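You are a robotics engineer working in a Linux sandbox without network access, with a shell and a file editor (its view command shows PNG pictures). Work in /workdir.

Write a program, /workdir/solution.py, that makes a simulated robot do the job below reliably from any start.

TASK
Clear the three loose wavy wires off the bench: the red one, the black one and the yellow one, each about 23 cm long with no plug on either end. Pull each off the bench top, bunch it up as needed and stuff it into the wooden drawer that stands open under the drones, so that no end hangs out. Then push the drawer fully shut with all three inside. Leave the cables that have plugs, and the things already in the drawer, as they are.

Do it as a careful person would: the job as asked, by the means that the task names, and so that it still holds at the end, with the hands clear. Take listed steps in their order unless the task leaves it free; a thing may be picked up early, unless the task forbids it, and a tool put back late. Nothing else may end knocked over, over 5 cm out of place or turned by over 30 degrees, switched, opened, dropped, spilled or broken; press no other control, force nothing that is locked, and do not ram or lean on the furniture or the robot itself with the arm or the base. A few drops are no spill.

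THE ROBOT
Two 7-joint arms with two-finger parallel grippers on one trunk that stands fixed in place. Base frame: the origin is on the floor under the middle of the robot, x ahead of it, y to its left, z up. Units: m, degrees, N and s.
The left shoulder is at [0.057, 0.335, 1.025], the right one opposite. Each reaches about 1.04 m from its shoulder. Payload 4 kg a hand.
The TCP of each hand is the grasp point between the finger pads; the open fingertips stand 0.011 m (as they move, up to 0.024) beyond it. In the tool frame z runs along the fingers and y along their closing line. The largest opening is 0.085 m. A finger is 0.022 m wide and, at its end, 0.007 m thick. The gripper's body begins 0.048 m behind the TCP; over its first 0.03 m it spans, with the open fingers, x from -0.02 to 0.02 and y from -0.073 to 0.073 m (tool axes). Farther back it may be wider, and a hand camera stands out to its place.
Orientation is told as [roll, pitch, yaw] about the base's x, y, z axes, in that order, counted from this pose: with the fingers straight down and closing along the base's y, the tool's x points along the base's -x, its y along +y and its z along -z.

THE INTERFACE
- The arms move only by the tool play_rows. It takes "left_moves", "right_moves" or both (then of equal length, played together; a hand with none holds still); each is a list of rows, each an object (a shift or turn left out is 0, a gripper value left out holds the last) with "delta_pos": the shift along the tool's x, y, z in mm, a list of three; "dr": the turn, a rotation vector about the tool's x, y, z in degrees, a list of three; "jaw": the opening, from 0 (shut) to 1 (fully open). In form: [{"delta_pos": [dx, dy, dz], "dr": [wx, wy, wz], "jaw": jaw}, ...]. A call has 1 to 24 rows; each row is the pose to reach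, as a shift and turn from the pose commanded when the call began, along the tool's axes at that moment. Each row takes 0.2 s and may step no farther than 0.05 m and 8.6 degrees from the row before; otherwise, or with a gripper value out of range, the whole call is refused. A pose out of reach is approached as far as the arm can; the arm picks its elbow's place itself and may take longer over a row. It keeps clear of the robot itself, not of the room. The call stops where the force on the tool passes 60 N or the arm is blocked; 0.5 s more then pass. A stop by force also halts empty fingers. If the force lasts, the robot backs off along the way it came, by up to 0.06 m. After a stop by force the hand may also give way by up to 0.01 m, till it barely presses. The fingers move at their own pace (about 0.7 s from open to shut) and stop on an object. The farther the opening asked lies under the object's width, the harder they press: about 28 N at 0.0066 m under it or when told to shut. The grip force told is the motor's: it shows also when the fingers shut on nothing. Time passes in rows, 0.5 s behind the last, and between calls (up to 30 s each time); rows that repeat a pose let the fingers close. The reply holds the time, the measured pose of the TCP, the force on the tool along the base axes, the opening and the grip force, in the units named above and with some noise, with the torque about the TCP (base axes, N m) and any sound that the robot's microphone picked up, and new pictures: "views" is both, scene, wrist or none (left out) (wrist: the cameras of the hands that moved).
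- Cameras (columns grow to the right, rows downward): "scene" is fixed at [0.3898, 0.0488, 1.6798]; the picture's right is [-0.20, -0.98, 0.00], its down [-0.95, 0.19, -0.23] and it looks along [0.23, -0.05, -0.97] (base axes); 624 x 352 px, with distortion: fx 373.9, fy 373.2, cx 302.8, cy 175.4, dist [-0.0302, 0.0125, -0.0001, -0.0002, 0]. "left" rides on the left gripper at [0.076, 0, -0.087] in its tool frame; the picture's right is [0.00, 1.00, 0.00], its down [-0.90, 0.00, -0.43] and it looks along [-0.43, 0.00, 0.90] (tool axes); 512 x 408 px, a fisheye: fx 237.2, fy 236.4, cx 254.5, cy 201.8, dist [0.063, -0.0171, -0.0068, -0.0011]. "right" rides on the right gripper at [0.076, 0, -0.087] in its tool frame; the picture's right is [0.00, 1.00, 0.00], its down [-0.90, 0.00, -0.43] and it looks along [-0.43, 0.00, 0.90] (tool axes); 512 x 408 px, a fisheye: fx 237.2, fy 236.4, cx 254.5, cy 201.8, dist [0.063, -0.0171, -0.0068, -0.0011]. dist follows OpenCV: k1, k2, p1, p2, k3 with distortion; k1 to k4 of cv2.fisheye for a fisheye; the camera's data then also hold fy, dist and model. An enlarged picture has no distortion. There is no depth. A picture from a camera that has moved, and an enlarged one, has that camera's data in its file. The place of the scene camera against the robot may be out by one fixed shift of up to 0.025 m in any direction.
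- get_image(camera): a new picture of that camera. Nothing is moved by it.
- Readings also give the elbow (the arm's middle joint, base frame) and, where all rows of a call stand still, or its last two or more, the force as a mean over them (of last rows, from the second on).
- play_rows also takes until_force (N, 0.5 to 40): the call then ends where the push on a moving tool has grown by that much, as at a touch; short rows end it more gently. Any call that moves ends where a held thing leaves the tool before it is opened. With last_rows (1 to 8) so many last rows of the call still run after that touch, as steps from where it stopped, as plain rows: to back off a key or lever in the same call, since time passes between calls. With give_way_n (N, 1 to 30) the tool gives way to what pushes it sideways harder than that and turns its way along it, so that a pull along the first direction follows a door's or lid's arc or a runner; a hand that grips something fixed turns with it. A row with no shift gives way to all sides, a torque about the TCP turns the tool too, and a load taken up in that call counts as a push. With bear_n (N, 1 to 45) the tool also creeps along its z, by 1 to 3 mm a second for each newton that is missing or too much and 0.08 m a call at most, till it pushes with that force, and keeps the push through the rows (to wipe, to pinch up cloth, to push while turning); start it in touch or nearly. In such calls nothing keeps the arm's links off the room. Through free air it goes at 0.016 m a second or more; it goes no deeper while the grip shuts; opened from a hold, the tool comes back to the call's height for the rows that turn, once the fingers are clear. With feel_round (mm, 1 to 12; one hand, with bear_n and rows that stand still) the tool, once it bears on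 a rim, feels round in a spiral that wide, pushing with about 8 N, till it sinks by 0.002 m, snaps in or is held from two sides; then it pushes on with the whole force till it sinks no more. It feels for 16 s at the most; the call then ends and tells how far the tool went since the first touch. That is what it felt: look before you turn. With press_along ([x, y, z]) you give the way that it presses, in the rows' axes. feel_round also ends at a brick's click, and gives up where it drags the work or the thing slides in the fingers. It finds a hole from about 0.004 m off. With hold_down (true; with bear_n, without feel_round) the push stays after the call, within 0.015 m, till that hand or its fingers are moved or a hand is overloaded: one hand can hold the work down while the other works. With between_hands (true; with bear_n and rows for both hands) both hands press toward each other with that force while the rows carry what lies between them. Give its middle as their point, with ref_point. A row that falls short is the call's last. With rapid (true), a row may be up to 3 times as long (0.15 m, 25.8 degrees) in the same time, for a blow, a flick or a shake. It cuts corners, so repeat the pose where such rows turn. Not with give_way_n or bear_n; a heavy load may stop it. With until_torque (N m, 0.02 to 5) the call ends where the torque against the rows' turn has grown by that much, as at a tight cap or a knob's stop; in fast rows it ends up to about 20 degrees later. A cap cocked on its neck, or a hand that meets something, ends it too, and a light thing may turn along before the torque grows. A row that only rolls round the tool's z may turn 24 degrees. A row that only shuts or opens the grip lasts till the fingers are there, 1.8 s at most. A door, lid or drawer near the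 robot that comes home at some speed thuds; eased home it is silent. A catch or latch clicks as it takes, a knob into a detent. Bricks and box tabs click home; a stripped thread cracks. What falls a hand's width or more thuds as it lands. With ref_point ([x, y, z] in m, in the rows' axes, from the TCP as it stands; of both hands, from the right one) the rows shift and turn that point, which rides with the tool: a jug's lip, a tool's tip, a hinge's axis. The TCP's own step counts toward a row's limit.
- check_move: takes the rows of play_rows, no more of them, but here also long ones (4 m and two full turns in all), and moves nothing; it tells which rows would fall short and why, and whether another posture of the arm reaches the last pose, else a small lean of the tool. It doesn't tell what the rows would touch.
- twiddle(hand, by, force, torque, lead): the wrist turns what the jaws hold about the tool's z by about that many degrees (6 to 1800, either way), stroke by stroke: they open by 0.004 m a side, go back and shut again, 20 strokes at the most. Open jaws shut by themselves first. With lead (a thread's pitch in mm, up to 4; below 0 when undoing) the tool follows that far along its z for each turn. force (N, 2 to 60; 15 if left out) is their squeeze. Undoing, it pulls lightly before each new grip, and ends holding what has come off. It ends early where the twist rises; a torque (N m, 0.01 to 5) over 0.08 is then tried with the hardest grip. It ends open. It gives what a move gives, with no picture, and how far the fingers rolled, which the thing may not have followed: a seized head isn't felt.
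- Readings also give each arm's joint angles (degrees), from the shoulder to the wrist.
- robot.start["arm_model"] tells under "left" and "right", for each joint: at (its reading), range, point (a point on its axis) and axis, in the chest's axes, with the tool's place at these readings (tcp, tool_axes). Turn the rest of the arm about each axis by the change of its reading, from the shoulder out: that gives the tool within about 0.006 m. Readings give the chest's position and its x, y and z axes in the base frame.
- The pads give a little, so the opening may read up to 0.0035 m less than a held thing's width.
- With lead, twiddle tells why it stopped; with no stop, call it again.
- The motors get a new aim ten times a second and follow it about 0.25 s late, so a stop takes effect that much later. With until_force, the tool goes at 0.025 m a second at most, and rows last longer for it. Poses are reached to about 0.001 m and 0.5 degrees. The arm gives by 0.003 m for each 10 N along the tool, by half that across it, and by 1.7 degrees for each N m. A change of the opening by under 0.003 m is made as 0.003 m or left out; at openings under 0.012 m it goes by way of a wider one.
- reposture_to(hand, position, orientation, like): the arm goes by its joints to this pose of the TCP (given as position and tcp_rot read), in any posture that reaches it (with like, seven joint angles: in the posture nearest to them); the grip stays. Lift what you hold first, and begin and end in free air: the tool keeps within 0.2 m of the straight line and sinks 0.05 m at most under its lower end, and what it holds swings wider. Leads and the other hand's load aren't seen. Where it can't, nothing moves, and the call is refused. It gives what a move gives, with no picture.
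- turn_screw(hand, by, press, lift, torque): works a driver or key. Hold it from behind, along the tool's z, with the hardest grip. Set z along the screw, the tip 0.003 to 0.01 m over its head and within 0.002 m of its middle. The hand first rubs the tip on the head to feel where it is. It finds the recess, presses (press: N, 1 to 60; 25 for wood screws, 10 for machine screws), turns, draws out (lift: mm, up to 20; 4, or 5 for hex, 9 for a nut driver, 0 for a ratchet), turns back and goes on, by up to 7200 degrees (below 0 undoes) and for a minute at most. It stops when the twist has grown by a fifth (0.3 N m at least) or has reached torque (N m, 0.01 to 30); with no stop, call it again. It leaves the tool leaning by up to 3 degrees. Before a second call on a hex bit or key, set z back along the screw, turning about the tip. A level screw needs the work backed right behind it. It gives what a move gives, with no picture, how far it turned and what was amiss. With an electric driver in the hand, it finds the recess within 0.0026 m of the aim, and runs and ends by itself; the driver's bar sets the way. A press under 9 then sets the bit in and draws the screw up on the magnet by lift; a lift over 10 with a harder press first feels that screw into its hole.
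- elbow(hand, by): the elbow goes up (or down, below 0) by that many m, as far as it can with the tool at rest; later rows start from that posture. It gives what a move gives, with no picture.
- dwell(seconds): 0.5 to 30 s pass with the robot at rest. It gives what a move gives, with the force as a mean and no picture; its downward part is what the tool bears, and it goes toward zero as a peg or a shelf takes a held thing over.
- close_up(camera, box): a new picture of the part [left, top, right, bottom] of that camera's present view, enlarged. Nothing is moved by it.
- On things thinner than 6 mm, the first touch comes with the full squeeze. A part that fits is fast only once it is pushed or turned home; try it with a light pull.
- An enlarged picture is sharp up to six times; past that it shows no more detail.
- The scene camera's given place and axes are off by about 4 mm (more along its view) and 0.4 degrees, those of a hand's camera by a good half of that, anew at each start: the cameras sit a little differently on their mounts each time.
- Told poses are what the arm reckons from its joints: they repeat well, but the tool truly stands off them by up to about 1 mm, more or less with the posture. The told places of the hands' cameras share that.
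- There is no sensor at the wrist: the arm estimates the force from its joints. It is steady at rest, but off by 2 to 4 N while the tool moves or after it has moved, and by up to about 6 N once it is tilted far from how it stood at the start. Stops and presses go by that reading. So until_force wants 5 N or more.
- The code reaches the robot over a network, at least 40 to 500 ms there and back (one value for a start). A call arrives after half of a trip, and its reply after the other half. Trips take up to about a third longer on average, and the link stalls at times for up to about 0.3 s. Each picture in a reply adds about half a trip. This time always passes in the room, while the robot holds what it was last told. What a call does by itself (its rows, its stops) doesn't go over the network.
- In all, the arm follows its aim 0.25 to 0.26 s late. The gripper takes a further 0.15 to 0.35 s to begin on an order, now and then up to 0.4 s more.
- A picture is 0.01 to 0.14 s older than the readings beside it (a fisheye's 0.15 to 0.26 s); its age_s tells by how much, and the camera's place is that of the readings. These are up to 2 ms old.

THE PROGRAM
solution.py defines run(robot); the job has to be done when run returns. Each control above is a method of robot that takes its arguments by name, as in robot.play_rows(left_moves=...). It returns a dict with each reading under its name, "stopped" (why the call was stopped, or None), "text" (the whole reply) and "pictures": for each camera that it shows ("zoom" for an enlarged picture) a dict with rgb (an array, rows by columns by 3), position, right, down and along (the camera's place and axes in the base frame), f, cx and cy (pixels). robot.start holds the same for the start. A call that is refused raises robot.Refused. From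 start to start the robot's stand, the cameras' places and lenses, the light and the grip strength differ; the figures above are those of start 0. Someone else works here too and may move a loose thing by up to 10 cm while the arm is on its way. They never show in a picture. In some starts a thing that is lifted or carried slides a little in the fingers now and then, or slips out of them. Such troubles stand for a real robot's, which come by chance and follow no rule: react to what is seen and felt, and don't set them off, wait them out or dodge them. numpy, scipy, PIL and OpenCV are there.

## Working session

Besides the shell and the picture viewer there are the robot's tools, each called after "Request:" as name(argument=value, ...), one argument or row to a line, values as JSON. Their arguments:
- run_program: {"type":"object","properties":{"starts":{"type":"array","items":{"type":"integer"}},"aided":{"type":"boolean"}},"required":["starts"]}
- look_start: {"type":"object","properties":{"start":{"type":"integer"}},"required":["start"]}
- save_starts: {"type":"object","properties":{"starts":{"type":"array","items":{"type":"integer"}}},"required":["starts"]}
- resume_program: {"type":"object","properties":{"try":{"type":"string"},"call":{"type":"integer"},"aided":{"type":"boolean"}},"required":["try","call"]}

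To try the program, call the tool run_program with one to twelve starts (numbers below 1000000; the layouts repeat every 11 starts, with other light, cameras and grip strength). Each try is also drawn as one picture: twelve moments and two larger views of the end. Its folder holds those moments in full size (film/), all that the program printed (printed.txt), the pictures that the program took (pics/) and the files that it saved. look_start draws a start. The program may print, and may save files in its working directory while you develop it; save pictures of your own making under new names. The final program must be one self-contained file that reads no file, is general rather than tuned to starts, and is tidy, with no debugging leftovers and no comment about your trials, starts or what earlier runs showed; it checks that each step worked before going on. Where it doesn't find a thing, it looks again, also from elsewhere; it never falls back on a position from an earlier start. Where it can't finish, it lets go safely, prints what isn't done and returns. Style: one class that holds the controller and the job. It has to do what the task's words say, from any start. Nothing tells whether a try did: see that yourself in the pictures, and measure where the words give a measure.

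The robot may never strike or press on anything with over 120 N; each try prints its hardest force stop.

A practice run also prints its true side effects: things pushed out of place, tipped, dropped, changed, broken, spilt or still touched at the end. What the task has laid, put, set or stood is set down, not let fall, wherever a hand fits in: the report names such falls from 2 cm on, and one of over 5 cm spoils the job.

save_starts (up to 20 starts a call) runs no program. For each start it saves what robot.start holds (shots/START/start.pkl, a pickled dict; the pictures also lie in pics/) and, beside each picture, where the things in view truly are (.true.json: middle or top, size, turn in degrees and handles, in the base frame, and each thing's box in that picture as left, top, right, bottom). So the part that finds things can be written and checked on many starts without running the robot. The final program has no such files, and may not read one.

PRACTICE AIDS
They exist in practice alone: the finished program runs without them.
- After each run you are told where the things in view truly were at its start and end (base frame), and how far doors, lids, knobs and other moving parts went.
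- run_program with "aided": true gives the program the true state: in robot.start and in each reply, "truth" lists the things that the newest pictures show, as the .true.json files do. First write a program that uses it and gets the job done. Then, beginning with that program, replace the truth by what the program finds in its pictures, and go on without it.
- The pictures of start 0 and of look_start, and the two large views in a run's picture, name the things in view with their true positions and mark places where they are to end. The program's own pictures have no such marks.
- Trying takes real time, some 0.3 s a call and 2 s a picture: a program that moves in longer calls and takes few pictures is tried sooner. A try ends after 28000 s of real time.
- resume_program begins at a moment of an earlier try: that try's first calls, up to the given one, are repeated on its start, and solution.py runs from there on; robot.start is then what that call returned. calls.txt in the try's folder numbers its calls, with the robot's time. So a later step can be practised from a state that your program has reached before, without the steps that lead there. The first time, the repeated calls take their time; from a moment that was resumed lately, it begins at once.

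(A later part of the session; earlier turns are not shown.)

View /workdir/tmp/m.png

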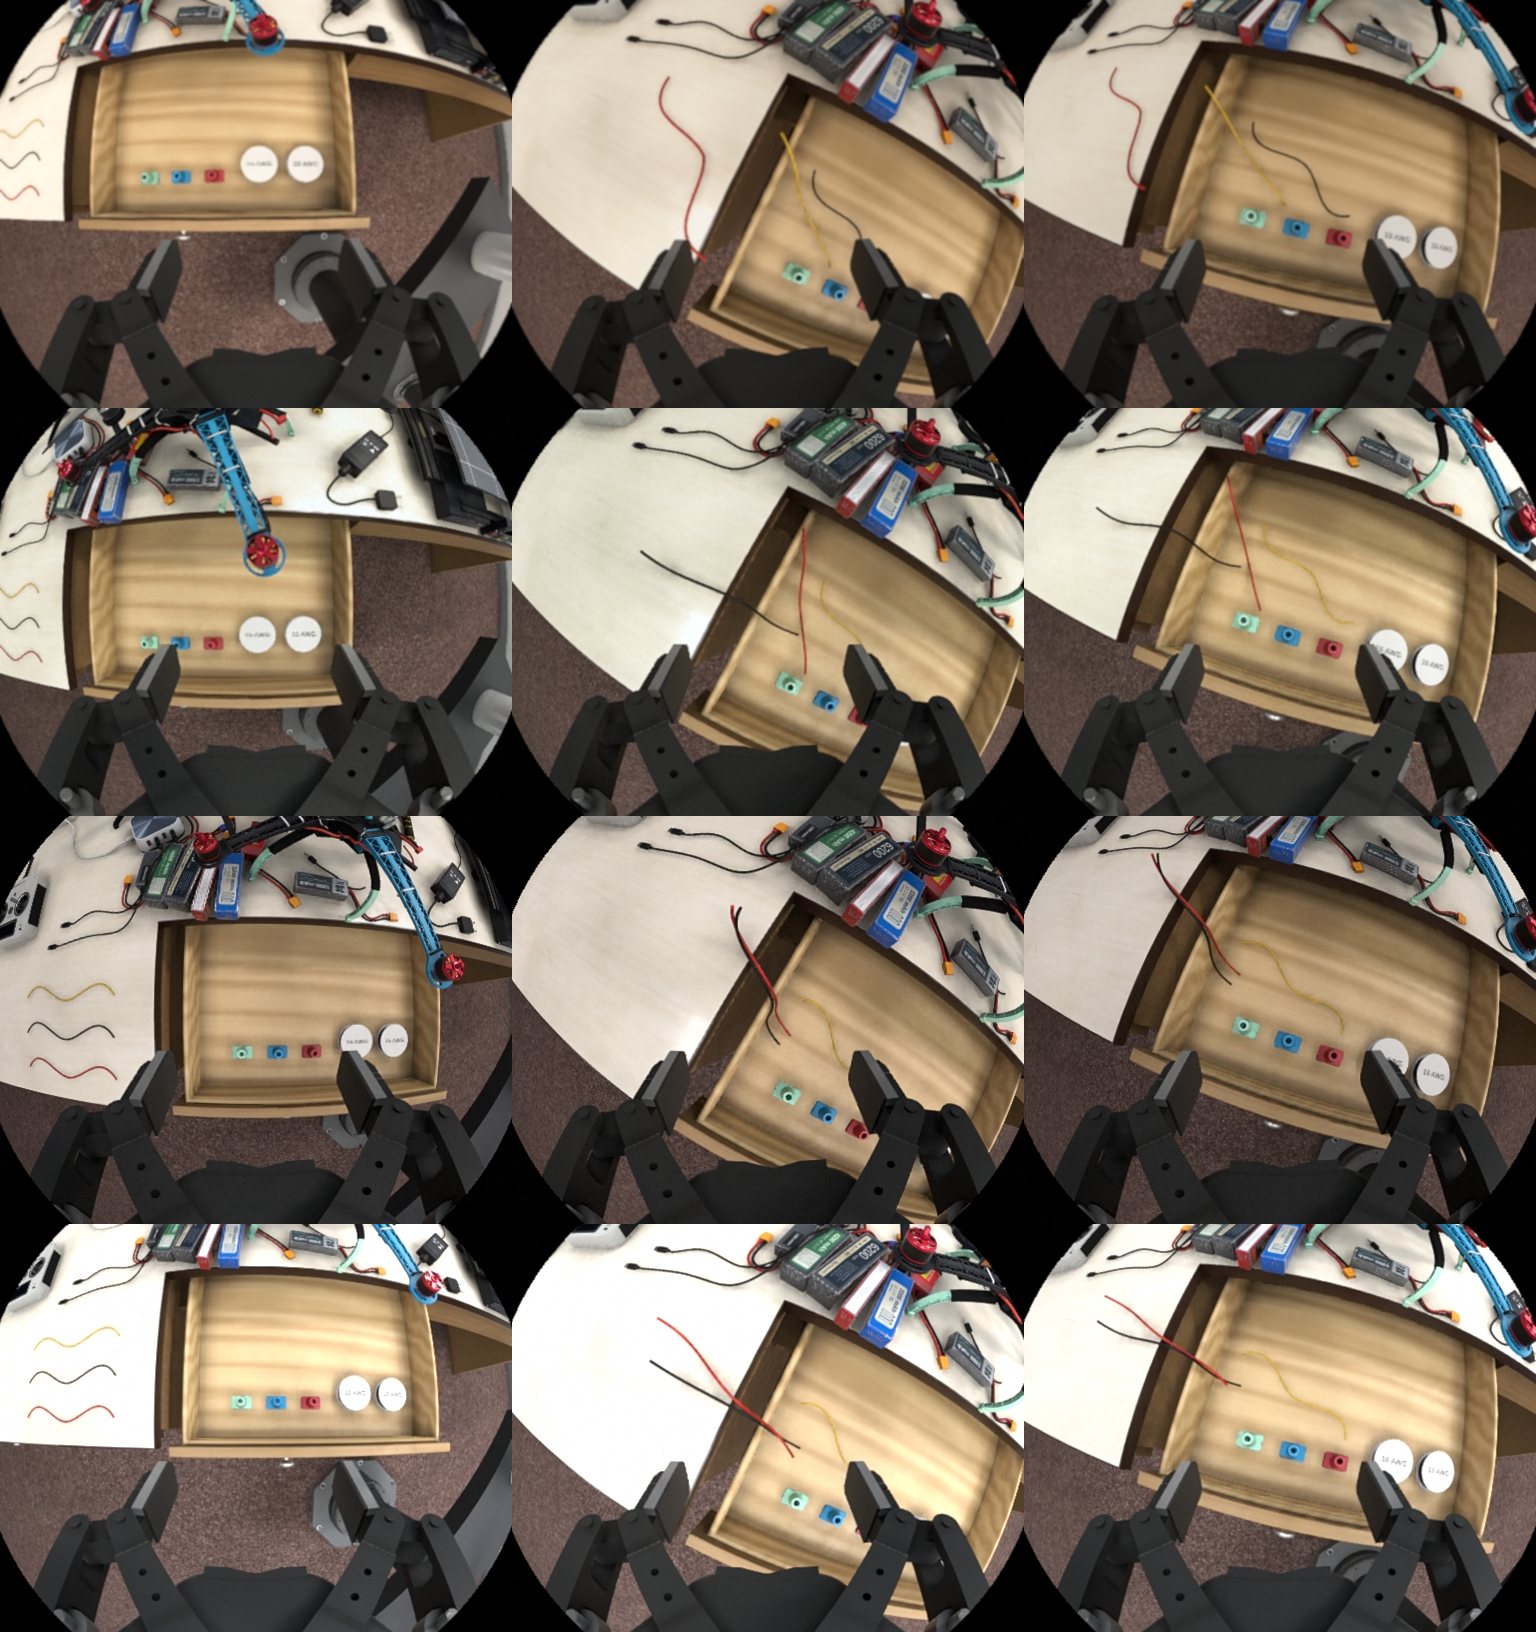

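```bash
cd /workdir; ls; ls src tmp runs; cat src/a_head.py
```

```text
pics
runs
shots
solution.py
src
start0
tmp
runs:
002_start3
003_start2
004_start0
004_start1
004_start4
004_start5
004_start6
004_start7
004_start8
004_start9
005_start12
005_start13
005_start14
005_start15

src:
a_head.py
b_see.py

tmp:
a.png
aided.py
base.py
cam.py
col.py
m.png
mont.py
offl.py
s0.png
shots.py
t1.py
t2.py
tab.py
"""Stow the three loose wires in the open drawer, then push the drawer shut.

The left hand does the work and the looking. Once the drawer is found, all
places are told in its frame: x along its front, y the way it opens, z up.
"""
import itertools
from types import SimpleNamespace

import cv2
import numpy as np
from scipy import ndimage
from scipy.spatial.transform import Rotation

COLOURS = ("red", "black", "yellow")
WIRE_LENGTH = 0.25        # m, measured along the waves
WIRE_RADIUS = 0.002
USUAL_BENCH = 0.75        # m; only aims the first look, the height is then measured

UP = np.array([0.0, 0.0, 1.0])
FINGERS_DOWN = np.diag([-1.0, 1.0, -1.0])
FULL_OPENING = 0.085
PINCH_OPENING = 0.028     # straddles one wire and spares its neighbours
RELEASE_OPENING = 0.02
EMPTY_WIDTH = 0.0005      # shut fingers read less than this with nothing between them
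PAD_CORNER = np.array([-0.011, 0.0, 0.0235])    # lowest point of a leaning, shut hand
CAMERA_PLACE = np.array([0.076, 0.0, -0.087])   # tool axes
CAMERA_LEAN = 25.0        # degrees of tilt at which the hand camera looks straight down
WRIST_LENGTH = 0.31       # from the wrist's centre to the TCP
UPPER_ARM, FOREARM = 0.421, 0.314
REACH = 0.72              # from shoulder to wrist, with the elbow still a little bent
MAP_CELL = 0.005


class Unfinished(Exception):
    """A step failed and the job cannot go on."""


# ---------------------------------------------------------------- geometry

def direction(heading):
    """Level unit vector at a heading in degrees."""
    return np.array([np.cos(np.radians(heading)), np.sin(np.radians(heading)), 0.0])


def heading_of(vector):
    return np.degrees(np.arctan2(vector[1], vector[0]))


def wrapped(degrees):
    return (degrees + 180.0) % 360.0 - 180.0


def hand_axes(heading, tilt):
    """Tool axes with the fingers tilted from the vertical toward a heading, camera on top."""
    ahead, angle = direction(heading), np.radians(tilt)
    z = np.sin(angle) * ahead - np.cos(angle) * UP
    x = np.cos(angle) * ahead + np.sin(angle) * UP
    return np.column_stack([x, np.cross(z, x), z])


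def arc_lengths(points):
    return np.r_[0.0, np.cumsum(np.linalg.norm(np.diff(points, axis=0), axis=1))]


def lattice(xs, ys, z):
    """Points on a level plane, as rows (y) by columns (x) by 3."""
    x, y = np.meshgrid(xs, ys)
    return np.stack([x, y, np.full_like(x, z)], axis=-1)


def gripper_boxes(opening):
    """Boxes round the pads, links and palm, as (low corner, high corner) in tool axes."""
    half = opening / 2
    tip = 0.024 - 0.013 * (opening / FULL_OPENING) ** 3
    knuckle = 0.064 + 0.009 * opening / FULL_OPENING
    one_side = [((-0.011, half, tip - 0.02), (0.011, half + 0.008, tip)),
                ((-0.011, half, tip - 0.045), (0.011, half + 0.02, tip - 0.02)),
                ((-0.02, 0.6 * half, -0.05), (0.02, half + 0.03, tip - 0.045)),
                ((-0.02, 0.3 * half, -0.1), (0.02, knuckle, -0.048))]
    other_side = [((a[0], -b[1], a[2]), (b[0], -a[1], b[2])) for a, b in one_side]
    return one_side + other_side + [((-0.028, -0.03, -0.1), (0.028, 0.03, -0.07))]


def hand_points(opening):
    """Points that outline the gripper, the cameras and the wrist, in tool axes."""
    cameras = [((0.03, -0.022, -0.13), (0.1, 0.022, -0.08)), ((0.03, -0.046, -0.18), (0.08, 0.046, -0.13))]
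    points = []
    for low, high in gripper_boxes(opening) + cameras:
        steps = [np.linspace(a, b, 2 + int((b - a) / 0.024)) for a, b in zip(low, high)]
        points += itertools.product(*steps)
    for z in np.arange(-0.08, -0.36, -0.025):
        radius = 0.038 if z > -0.14 else 0.047 if z > -0.25 else 0.065
        points += [radius * direction(angle) + z * UP for angle in range(0, 360, 30)]
    return np.array(points)


# ---------------------------------------------------------------- pictures

def project(picture, points):
    """Pixels of base-frame points; what is behind the camera lands outside the picture."""
    offset = points - np.asarray(picture["position"])
    x, y, z = (offset @ np.asarray(picture[axis]) for axis in ("right", "down", "along"))
    k = picture["dist"]
    angle = np.arctan2(np.hypot(x, y), z)
    if picture["model"] == "fisheye":
        t = angle ** 2
        scale = angle * (1 + t * (k[0] + t * (k[1] + t * (k[2] + t * k[3])))) / (np.hypot(x, y) + 1e-9)
        a, b = x * scale, y * scale
    else:
        x, y = x / np.maximum(z, 1e-3), y / np.maximum(z, 1e-3)
        t = x * x + y * y
        scale = 1 + t * (k[0] + t * (k[1] + t * k[4]))
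        a = x * scale + 2 * k[2] * x * y + k[3] * (t + 2 * x * x)
        b = y * scale + 2 * k[3] * x * y + k[2] * (t + 2 * y * y)
    pixels = np.stack([picture["f"] * a + picture["cx"], picture["fy"] * b + picture["cy"]], axis=-1)
    return np.where(angle[..., None] < 1.4, pixels, -1000.0).astype(np.float32)


def disc(diameter):
    size = int(diameter) | 1
    return cv2.getStructuringElement(cv2.MORPH_ELLIPSE, (size, size))


def morph(image, operation, kernel):
    if image.dtype == bool:
        return cv2.morphologyEx(image.astype(np.uint8), operation, kernel) > 0
    return cv2.morphologyEx(image, operation, kernel)


def tints(rgb):
    """Redness, yellowness and darkness of a white-balanced picture, as log ratios."""
    red, green, blue = np.moveaxis(np.log(rgb + np.float32(0.04)), -1, 0)
    return red - green, green - blue, -red


def wood_mask(rgb):
    redness, yellowness, _ = tints(rgb)
    return (yellowness > 0.11) & (yellowness < 0.8) & (redness > -0.03) & (redness < 0.36)


def bench_mask(rgb):
    redness, yellowness, darkness = tints(rgb)
    return (np.abs(redness) < 0.1) & (np.abs(yellowness) < 0.11) & (darkness < 0.4)


def read_cells(image, cells, outside=0.0):
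    """Interpolated values of an image at (column, row) places."""
    values = ndimage.map_coordinates(np.asarray(image, np.float32), cells.reshape(-1, 2).T[::-1],
                                     order=1, cval=outside)
    return values.reshape(cells.shape[:-1])


def read_view(view, image, points, outside=0.0):
    """What an image on a top view's grid shows along the lines of sight to these points."""
    scale = (view.eye[2] - view.z) / np.maximum(view.eye[2] - points[..., 2:], 1e-3)
    on_plane = view.eye[:2] + (points[..., :2] - view.eye[:2]) * scale
    return read_cells(image, (on_plane - view.corner) / view.cell, outside)


def sight_points(view, cells, z):
    """The points at height z on the lines of sight through cells of a top view."""
    scale = np.asarray((view.eye[2] - z) / (view.eye[2] - view.z))[..., None]
    level = view.eye[:2] + (view.corner + cells * view.cell - view.eye[:2]) * scale
    return np.concatenate([level, np.broadcast_to(z, level.shape[:-1])[..., None]], axis=-1)


def edge_heading(image, region):
    """The heading, up to quarter turns, along which most edges in a region run."""
    dx, dy = (ndimage.gaussian_filter(image, 1.5, order=order)[region] for order in ((0, 1), (1, 0)))
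    votes = np.histogram(np.degrees(np.arctan2(dy, dx)) % 90, bins=900, range=(0, 90), weights=np.hypot(dx, dy))[0]
    return 0.05 + 0.1 * ndimage.gaussian_filter1d(votes, 20, mode="wrap").argmax()


def locate_edge(views, images, axis, sense, near, across):
    """Place and height of a level edge where the images darken toward sense along an axis.

    Each view gives a plane through its eye and the edge; the planes meet in the edge.
    """
    equations = []
    for view, image in zip(views, images):
        places = near + np.sign(near) * 0.045 + np.arange(-0.1, 0.1, 0.001)
        points = np.full((len(places), 60, 3), view.z)
        points[..., axis] = places[:, None]
        points[..., 1 - axis] = np.linspace(*across, 60)
        values = np.ma.masked_where(read_view(view, view.seen, points) < 0.99, read_view(view, image, points))
        profile = np.ma.median(values, axis=1).filled(np.nan)
        profile[values.count(axis=1) < 8] = np.nan
        fall = np.nan_to_num(-sense * ndimage.gaussian_filter1d(profile, 2.5, order=1))
        if fall.max() > 0.004:
            slope = (places[fall.argmax()] - view.eye[axis]) / (view.eye[2] - view.z)
            equations.append((1.0, slope, view.eye[axis] + slope * view.eye[2]))
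    if len(equations) < 3:
        return None
    equations = np.array(equations)
    if np.ptp(equations[:, 1]) < 0.15:
        return None
    edge = np.linalg.lstsq(equations[:, :2], equations[:, 2], rcond=None)[0]
    return edge if np.abs(equations[:, :2] @ edge - equations[:, 2]).max() < 0.004 else None


def wire_evidence(view):
    """Per colour, how much each cell looks like that wire (above 0) or not (below 0).

    Cells where the wire could not be seen are about neutral, so that a trace may cross them.
    """
    ridge = disc(0.011 / view.cell)
    smooth = cv2.GaussianBlur(view.rgb, (0, 0), 0.001 / view.cell)
    redness, yellowness, darkness = tints(smooth)
    red, yellow, dark = (morph(np.ascontiguousarray(tint), cv2.MORPH_TOPHAT, ridge)
                         for tint in (redness, yellowness, darkness))
    scores = {"red": red - 0.5 * yellow, "yellow": yellow - red - 0.5 * dark, "black": 0.6 * dark - red - yellow}
    covered = ~view.seen | (darkness - dark > 1.0)
    span = int(0.16 / view.cell) | 1
    for colour, score in scores.items():
        thick = morph(score, cv2.MORPH_DILATE, disc(0.005 / view.cell))
        seams = np.maximum(*(morph(thick, cv2.MORPH_OPEN, np.ones(shape, np.uint8))
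                             for shape in ((1, span), (span, 1))))
        covered |= seams > 0.15
        scores[colour] = np.maximum(score - 1.5 * np.maximum(seams, 0), 0) * view.seen
    covered |= np.maximum.reduce(list(scores.values())) > 0.15
    covered = morph(covered, cv2.MORPH_DILATE, disc(0.003 / view.cell))
    return {colour: np.maximum(score / (score + 0.09) - 0.5, np.where(covered, -0.12, -0.5)).astype(np.float32)
            for colour, score in scores.items()}


def follow_ridge(evidence, start, angle, step):
    """The smooth path from a cell that gathers the most evidence (a beam search)."""
    turns = np.array([-0.3, -0.16, -0.06, 0.0, 0.06, 0.16, 0.3])
    cells, angles, totals = start[None], np.array([angle]), np.zeros(1)
    history, best_total, best_count = [], 0.0, 0
    for count in range(1, 76):
        parents = np.repeat(np.arange(len(cells)), len(turns))
        turn = np.tile(turns, len(cells))
        angles = angles[parents] + turn
        cells = cells[parents] + step * np.column_stack([np.cos(angles), np.sin(angles)])
        totals = totals[parents] + read_cells(evidence, cells, -0.5) - 2.5 * turn ** 2
        order = np.argsort(-totals)
        states = np.round(np.column_stack([cells / (0.4 * step), angles / 0.12])[order]) @ [1, 1e4, 1e8]
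        keep = order[np.sort(np.unique(states, return_index=True)[1])[:150]]
        cells, angles, totals = cells[keep], angles[keep], totals[keep]
        history.append((cells, parents[keep]))
        if totals[0] > best_total:
            best_total, best_count = totals[0], count
        elif totals[0] < best_total - 3.0:
            break
    path, index = [], 0
    for cells, parents in reversed(history[:best_count]):
        path.append(cells[index])
        index = parents[index]
    return path[::-1]


def trace_curves(view, colour, allowed):
    """The long thin curves of a colour in a top view, each as an array of cells."""
    evidence = np.where(allowed, view.evidence[colour], np.minimum(view.evidence[colour], -0.2))
    step = 0.004 / view.cell
    angles = np.linspace(0, np.pi, 24, endpoint=False)
    spokes = np.linspace(-2, 2, 9)[:, None, None] * step * np.column_stack([np.cos(angles), np.sin(angles)])
    seeds = morph(evidence, cv2.MORPH_DILATE, disc(4 * step))
    seeds = np.argwhere((evidence == seeds) & (evidence > 0.1))[:, ::-1].astype(float)
    straightness = read_cells(evidence, seeds[:, None, None] + spokes, -0.5).mean(axis=1)
    curves = []
    for index in np.argsort(-straightness.max(axis=1))[:80]:
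        seed, angle = seeds[index], angles[straightness[index].argmax()]
        if straightness[index].max() < 0.05 or read_cells(evidence, seed) < 0:
            continue
        curve = np.array(follow_ridge(evidence, seed, angle + np.pi, step)[::-1] + [seed]
                         + follow_ridge(evidence, seed, angle, step))
        if (read_cells(evidence, curve) > 0).sum() >= 12:
            curves.append(curve)
        cv2.polylines(evidence, [np.round(curve).astype(np.int32)], False, -0.5, int(2.5 * step))
    return curves


def curve_heights(curve, view, others, colour, heights):
    """Heights along a traced curve at which the other views show it too (a smooth best path)."""
    points = sight_points(view, curve[:, None], heights[None, :])
    support = np.mean([read_view(other, other.evidence[colour], points, -0.12) for other in others], axis=0)
    climb = np.abs(heights[:, None] - heights[None, :]) / 0.004
    price = 0.03 * climb + 0.05 * climb ** 2
    totals, choices = support[0], []
    for row in support[1:]:
        options = totals[None, :] - price
        choices.append(options.argmax(axis=1))
        totals = options.max(axis=1) + row
    path = [totals.argmax()]
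    for choice in reversed(choices):
        path.append(choice[path[-1]])
    path = path[::-1]
    return ndimage.gaussian_filter1d(heights[path], 1.5, mode="nearest"), support[np.arange(len(path)), path]


def bare_ends(view, curve, colour):
    """For both ends of a curve: does it just stop there, with no plug and nothing else at it?"""
    channel = view.rgb[..., {"black": 0, "red": 1, "yellow": 2}[colour]]
    patch = (np.argwhere(disc(25)) - 12) * 0.001 / view.cell
    values = read_cells(channel, curve[:, None] + patch)
    bulk = 1 - values.mean(axis=1) / (np.percentile(values, 80, axis=1) + 1e-3)
    in_sight = read_cells(view.seen, curve[:, None] + patch).min(axis=1) > 0.5
    return [bool(in_sight[end] and bulk[end] < 0.9 * np.median(bulk)) for end in (0, -1)]
```

```bash
cd /workdir; cat src/b_see.py; echo ------; cat tmp/offl.py; echo ------; cat tmp/t2.py; echo -----; cat tmp/shots.py
```

```text
    # ------------------------------------------------------------ seeing

    def top_view(self, picture, centre, half_size, cell):
        """A picture, white-balanced and redrawn on the level plane through centre."""
        rgb = np.asarray(picture["rgb"], np.float32)
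        seen = np.ones(rgb.shape[:2], np.uint8)
        if picture["model"] == "fisheye":
            rows, columns = np.indices(seen.shape)
            seen[np.hypot(columns - picture["cx"], rows - picture["cy"]) > 1.16 * picture["f"]] = 0
            place, axes = self.pose()
            for low, high in gripper_boxes(self.opening()):
                corners = np.array(list(itertools.product(*zip(low, high)))) @ axes.T + place
                outline = cv2.convexHull(project(picture, self.to_base(corners)).astype(np.int32))
                cv2.fillConvexPoly(seen, outline, 0)
            seen = cv2.erode(seen, disc(9))
        paleness = rgb.min(axis=2)
        white = np.median(rgb[paleness >= np.percentile(paleness, 92)], axis=0)
        xs, ys = (np.arange(centre[i] - half_size[i], centre[i] + half_size[i], cell) for i in (0, 1))
        pixels = project(picture, self.to_base(lattice(xs, ys, centre[2])))
        flat = cv2.remap(rgb / white, pixels, None, cv2.INTER_LINEAR, borderMode=cv2.BORDER_REPLICATE)
        return SimpleNamespace(rgb=flat, seen=cv2.remap(seen, pixels, None, cv2.INTER_NEAREST) > 0,
                               eye=self.from_base(picture["position"]), z=centre[2],
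                               corner=np.array([xs[0], ys[0]]), cell=cell)

    def spot_drawer(self, picture):
        """Set the work frame on the drawer in a scene picture; give its half size, or None."""
        self.origin, self.axes = np.zeros(3), np.eye(3)
        view = self.top_view(picture, np.array([0.65, 0.0, USUAL_BENCH]), (0.6, 0.8), 0.003)
        smooth = cv2.GaussianBlur(view.rgb, (0, 0), 1.0)
        wood = wood_mask(smooth) & (smooth[..., 1] > 0.45) & view.seen
        wood = morph(morph(wood, cv2.MORPH_CLOSE, disc(3)), cv2.MORPH_OPEN, disc(9))
        labels, count = ndimage.label(wood)
        if not count:
            return None
        blob = labels == 1 + np.bincount(labels.ravel())[1:].argmax()
        places = lattice(*(view.corner[i] + view.cell * np.arange(blob.shape[1 - i]) for i in (0, 1)), 0.0)[blob]
        turn = edge_heading(smooth[..., 1], morph(blob, cv2.MORPH_DILATE, disc(0.14 / view.cell))
                            & morph(view.seen, cv2.MORPH_ERODE, disc(9)))
        outward = min(direction(turn), direction(turn + 90), key=lambda way: np.ptp(places @ way))
        outward *= -np.sign(outward @ places.mean(axis=0))
        axes = np.column_stack([np.cross(outward, UP), outward, UP])
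        low, high = (places @ axes).min(axis=0), (places @ axes).max(axis=0)
        if (high - low)[1] < 0.12:
            return None
        self.origin, self.axes = axes @ (low + high) / 2, axes
        return (high - low)[:2] / 2

    def measure_drawer(self, views, half):
        """The drawer's walls, rim, front and floor and the bench's edge and height, or None."""
        lengthwise, crosswise = (-0.7 * half[0], 0.7 * half[0]), (-0.7 * half[1], 0.5 * half[1])
        light = [view.rgb[..., 1] for view in views]
        woodiness = [2 * (view.rgb[..., 1] - view.rgb[..., 2]) for view in views]
        shade = [1 - view.rgb[..., 2] for view in views]
        back = locate_edge(views, shade, 1, -1, -half[1], lengthwise)
        front = locate_edge(views, woodiness, 1, 1, half[1], lengthwise)
        sides = [locate_edge(views, light, 0, sense, sense * half[0], crosswise) for sense in (-1, 1)]
        if any(edge is None for edge in (back, front, *sides)):
            return None
        rim = np.mean([side[1] for side in sides])
        grains = [cv2.GaussianBlur(image, (0, 0), 1) - cv2.GaussianBlur(image, (0, 0), 8) for image in light]
        xs, ys = np.linspace(*lengthwise, 90), np.linspace(*crosswise, 90)

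        def mismatch(z):
            shown = np.array([read_view(view, grain, lattice(xs, ys, z)) for view, grain in zip(views, grains)])
            return np.minimum(shown.std(axis=0), 0.05).mean()

        floor = min(np.arange(rim - 0.2, rim - 0.02, 0.002), key=mismatch)
        return SimpleNamespace(left=sides[0][0], right=sides[1][0], back=back[0], front=front[0],
                               bench=back[1], front_top=front[1], rim=rim, floor=floor)

    def note_bench(self, view):
        """Add to the tally of where the bare bench top has been seen."""
        points = lattice(self.map_xs, self.map_ys, self.drawer.bench)
        bare = morph(bench_mask(view.rgb), cv2.MORPH_CLOSE, disc(0.015 / view.cell))
        seen = read_view(view, view.seen, points) > 0.99
        self.bench_votes += seen * (read_view(view, bare, points) - 0.5)

    def map_obstacles(self, views):
        """Heights of what lies in the drawer or hangs over it, from outlines in several views."""
        drawer = self.drawer
        strange, in_opening = [], []
        for view in views:
            cells = np.stack(np.indices(view.seen.shape)[::-1], axis=-1)
            opening = self.in_drawer(sight_points(view, cells, drawer.rim), 0.02) & view.seen
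            other = morph(~wood_mask(view.rgb), cv2.MORPH_CLOSE, disc(0.01 / view.cell))
            strange.append(morph(other & opening, cv2.MORPH_OPEN, disc(0.008 / view.cell)))
            in_opening.append(opening)
        heights = np.zeros((len(self.map_ys), len(self.map_xs)))
        levels = [(drawer.floor + 0.015, drawer.floor + 0.035)]
        levels += [(z, z + 0.02) for z in np.arange(drawer.bench + 0.06, drawer.bench + 0.2, 0.01)]
        for z, top in levels:
            points = lattice(self.map_xs, self.map_ys, z)
            witnesses = sum(read_view(view, mask, points) > 0.5 for view, mask in zip(views, in_opening))
            hits = sum(read_view(view, mask, points) > 0.5 for view, mask in zip(views, strange))
            heights[(witnesses >= 2) & (hits == witnesses)] = top
        return heights

    def in_drawer(self, points, margin):
        """Which points lie over the open part of the drawer, this far from its outer edges."""
        drawer, x, y = self.drawer, points[..., 0], points[..., 1]
        return ((x > drawer.left + margin) & (x < drawer.right - margin)
                & (y > drawer.back + margin) & (y < drawer.front - 0.02 - margin))

    def height_map(self):
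        """The height of what the hand must keep above, cell by cell."""
        drawer = self.drawer
        points = lattice(self.map_xs, self.map_ys, 0.0)
        bare = morph(self.bench_votes > 0, cv2.MORPH_OPEN, disc(3)) & ~self.in_drawer(points, -0.02)
        heights = np.where(points[..., 1] > drawer.back, drawer.rim, drawer.bench + 0.2)
        heights[np.abs(points[..., 1] - drawer.front + 0.01) < 0.015] = drawer.front_top
        heights[ndimage.binary_fill_holes(bare)] = drawer.bench + 0.05
        heights[bare] = drawer.bench
        heights[self.in_drawer(points, 0.012)] = drawer.floor
        return ndimage.maximum_filter(np.maximum(heights, self.obstacles), size=3)

    def search_area(self, view):
        """The cells of a view where a loose wire may show: bare bench, drawer and its surround."""
        bare = morph(bench_mask(view.rgb), cv2.MORPH_CLOSE, disc(0.021 / view.cell))
        rows = view.corner[1] + view.cell * np.arange(len(bare))
        return bare | (rows > self.drawer.back)[:, None]

    def wires_in(self, views, colour):
        """The loose wire of a colour as three or more views show it, or None."""
        drawer = self.drawer
        heights = np.arange(drawer.floor - 0.01, drawer.bench + 0.05, 0.002)
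        found = []
        for view in views:
            others = [other for other in views if other is not view]
            for curve in trace_curves(view, colour, view.area):
                z, support = curve_heights(curve, view, others, colour, heights)
                points = sight_points(view, curve, z)
                spacing = np.gradient(arc_lengths(points))
                visible = (read_cells(view.evidence[colour], curve) > 0) & (support > 0)
                ends = bare_ends(view, curve, colour)
                sunk = (self.in_drawer(points, 0.0) & (z < drawer.bench - 0.02) & visible).sum() >= 6
                seen_length = spacing[visible].sum()
                if seen_length > 0.4 * WIRE_LENGTH and (sunk or any(ends)):
                    merit = seen_length + 0.01 * sum(ends) - 2 * max(spacing.sum() - 1.1 * WIRE_LENGTH, 0)
                    found.append(SimpleNamespace(colour=colour, points=points, visible=visible, ends=ends,
                                                 length=spacing.sum(), merit=merit))
        return max(found, key=lambda wire: wire.merit, default=None)

------
import sys,glob,time,pickle,json; sys.path.insert(0,'tmp')
import shots as S
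from cam import U,V,h0
exec(open('src/a_head.py').read()+'class J:\n'+open('src/b_see.py').read())
np.set_printoptions(precision=3,suppress=True,linewidth=200)
class O(J):
    def to_base(s,p): return p@s.axes.T+s.origin
    def from_base(s,p): return (np.asarray(p)-s.origin)@s.axes
    def pose(s):
        p=s.pic; A=np.column_stack([p['right'],p['down'],p['along']]); C=np.column_stack([[0,1,0],[-0.9035,0,-0.4286],[-0.4286,0,0.9035]])
        R=A@C.T; return s.from_base(np.array(p['position'])-R@CAMERA_PLACE), s.axes.T@R
    def opening(s): return getattr(s,'op',0.085)
    def tv(s,p,*a): s.pic=p; return s.top_view(p,*a)
def uv(j,p,o):
    b=j.to_base(np.asarray(p,float))-o; return np.stack([b@U,b@V,b[...,2]],-1)
def show(v): return (np.clip(v.rgb*220,0,255)*np.where(v.seen,1,0.5)[...,None]+np.where(v.seen[...,None],0,[0,0,60])).astype(np.uint8)
------
exec(open('tmp/offl.py').read())
def setup(s,run=None):
    o,sh=S.load(run or f'005_start{s}'); j=O()
    half=j.spot_drawer(pickle.load(open(f'shots/{s}/start.pkl','rb'))['pictures']['scene'])
    views=[j.tv(x[1],np.array([0,0,USUAL_BENCH]),(0.7,0.4),0.0015) for x in sh if x[0]=='survey']
    j.drawer=d=j.measure_drawer(views,half)
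    j.map_xs,j.map_ys=np.arange(-0.9,0.9,MAP_CELL),np.arange(-0.5,0.6,MAP_CELL)
    j.bench_votes=np.zeros((len(j.map_ys),len(j.map_xs)))
    for v in views: j.note_bench(v)
    j.obstacles=j.map_obstacles(views)
    return j,o,sh,views
if __name__=='__main__':
  ims=[]
  for s in (12,13,14,15):
    t=time.time(); j,o,sh,views=setup(s); d=j.drawer
    print(s,uv(j,[d.left,0,d.rim],o),uv(j,[d.right,0,d.floor],o),uv(j,[0,d.back,d.bench],o),uv(j,[0,d.front,d.front_top],o),round(time.time()-t,1))
    H=j.height_map()[20:180,40:320]
    ims+=[cv2.resize(show(views[s-12]),(840,480)),cv2.resize(cv2.applyColorMap(np.clip((H-0.62)/0.36*255,0,255).astype(np.uint8),cv2.COLORMAP_TURBO)[:,:,::-1],(840,480),interpolation=0)]
  S.grid([cv2.resize(i,None,fx=.8,fy=.8) for i in ims],2)
-----
import pickle,cv2,numpy as np
def load(run): return pickle.load(open(f'runs/{run}/shots.pkl','rb'))
def grid(ims,cols,out='tmp/m.png'):
    H=max(i.shape[0] for i in ims); W=max(i.shape[1] for i in ims)
    M=np.zeros((-(-len(ims)//cols)*H,cols*W,3),np.uint8)
    for k,i in enumerate(ims): M[k//cols*H:k//cols*H+i.shape[0],k%cols*W:k%cols*W+i.shape[1]]=i if i.ndim==3 else i[...,None]
    cv2.imwrite(out,M[:,:,::-1])
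```

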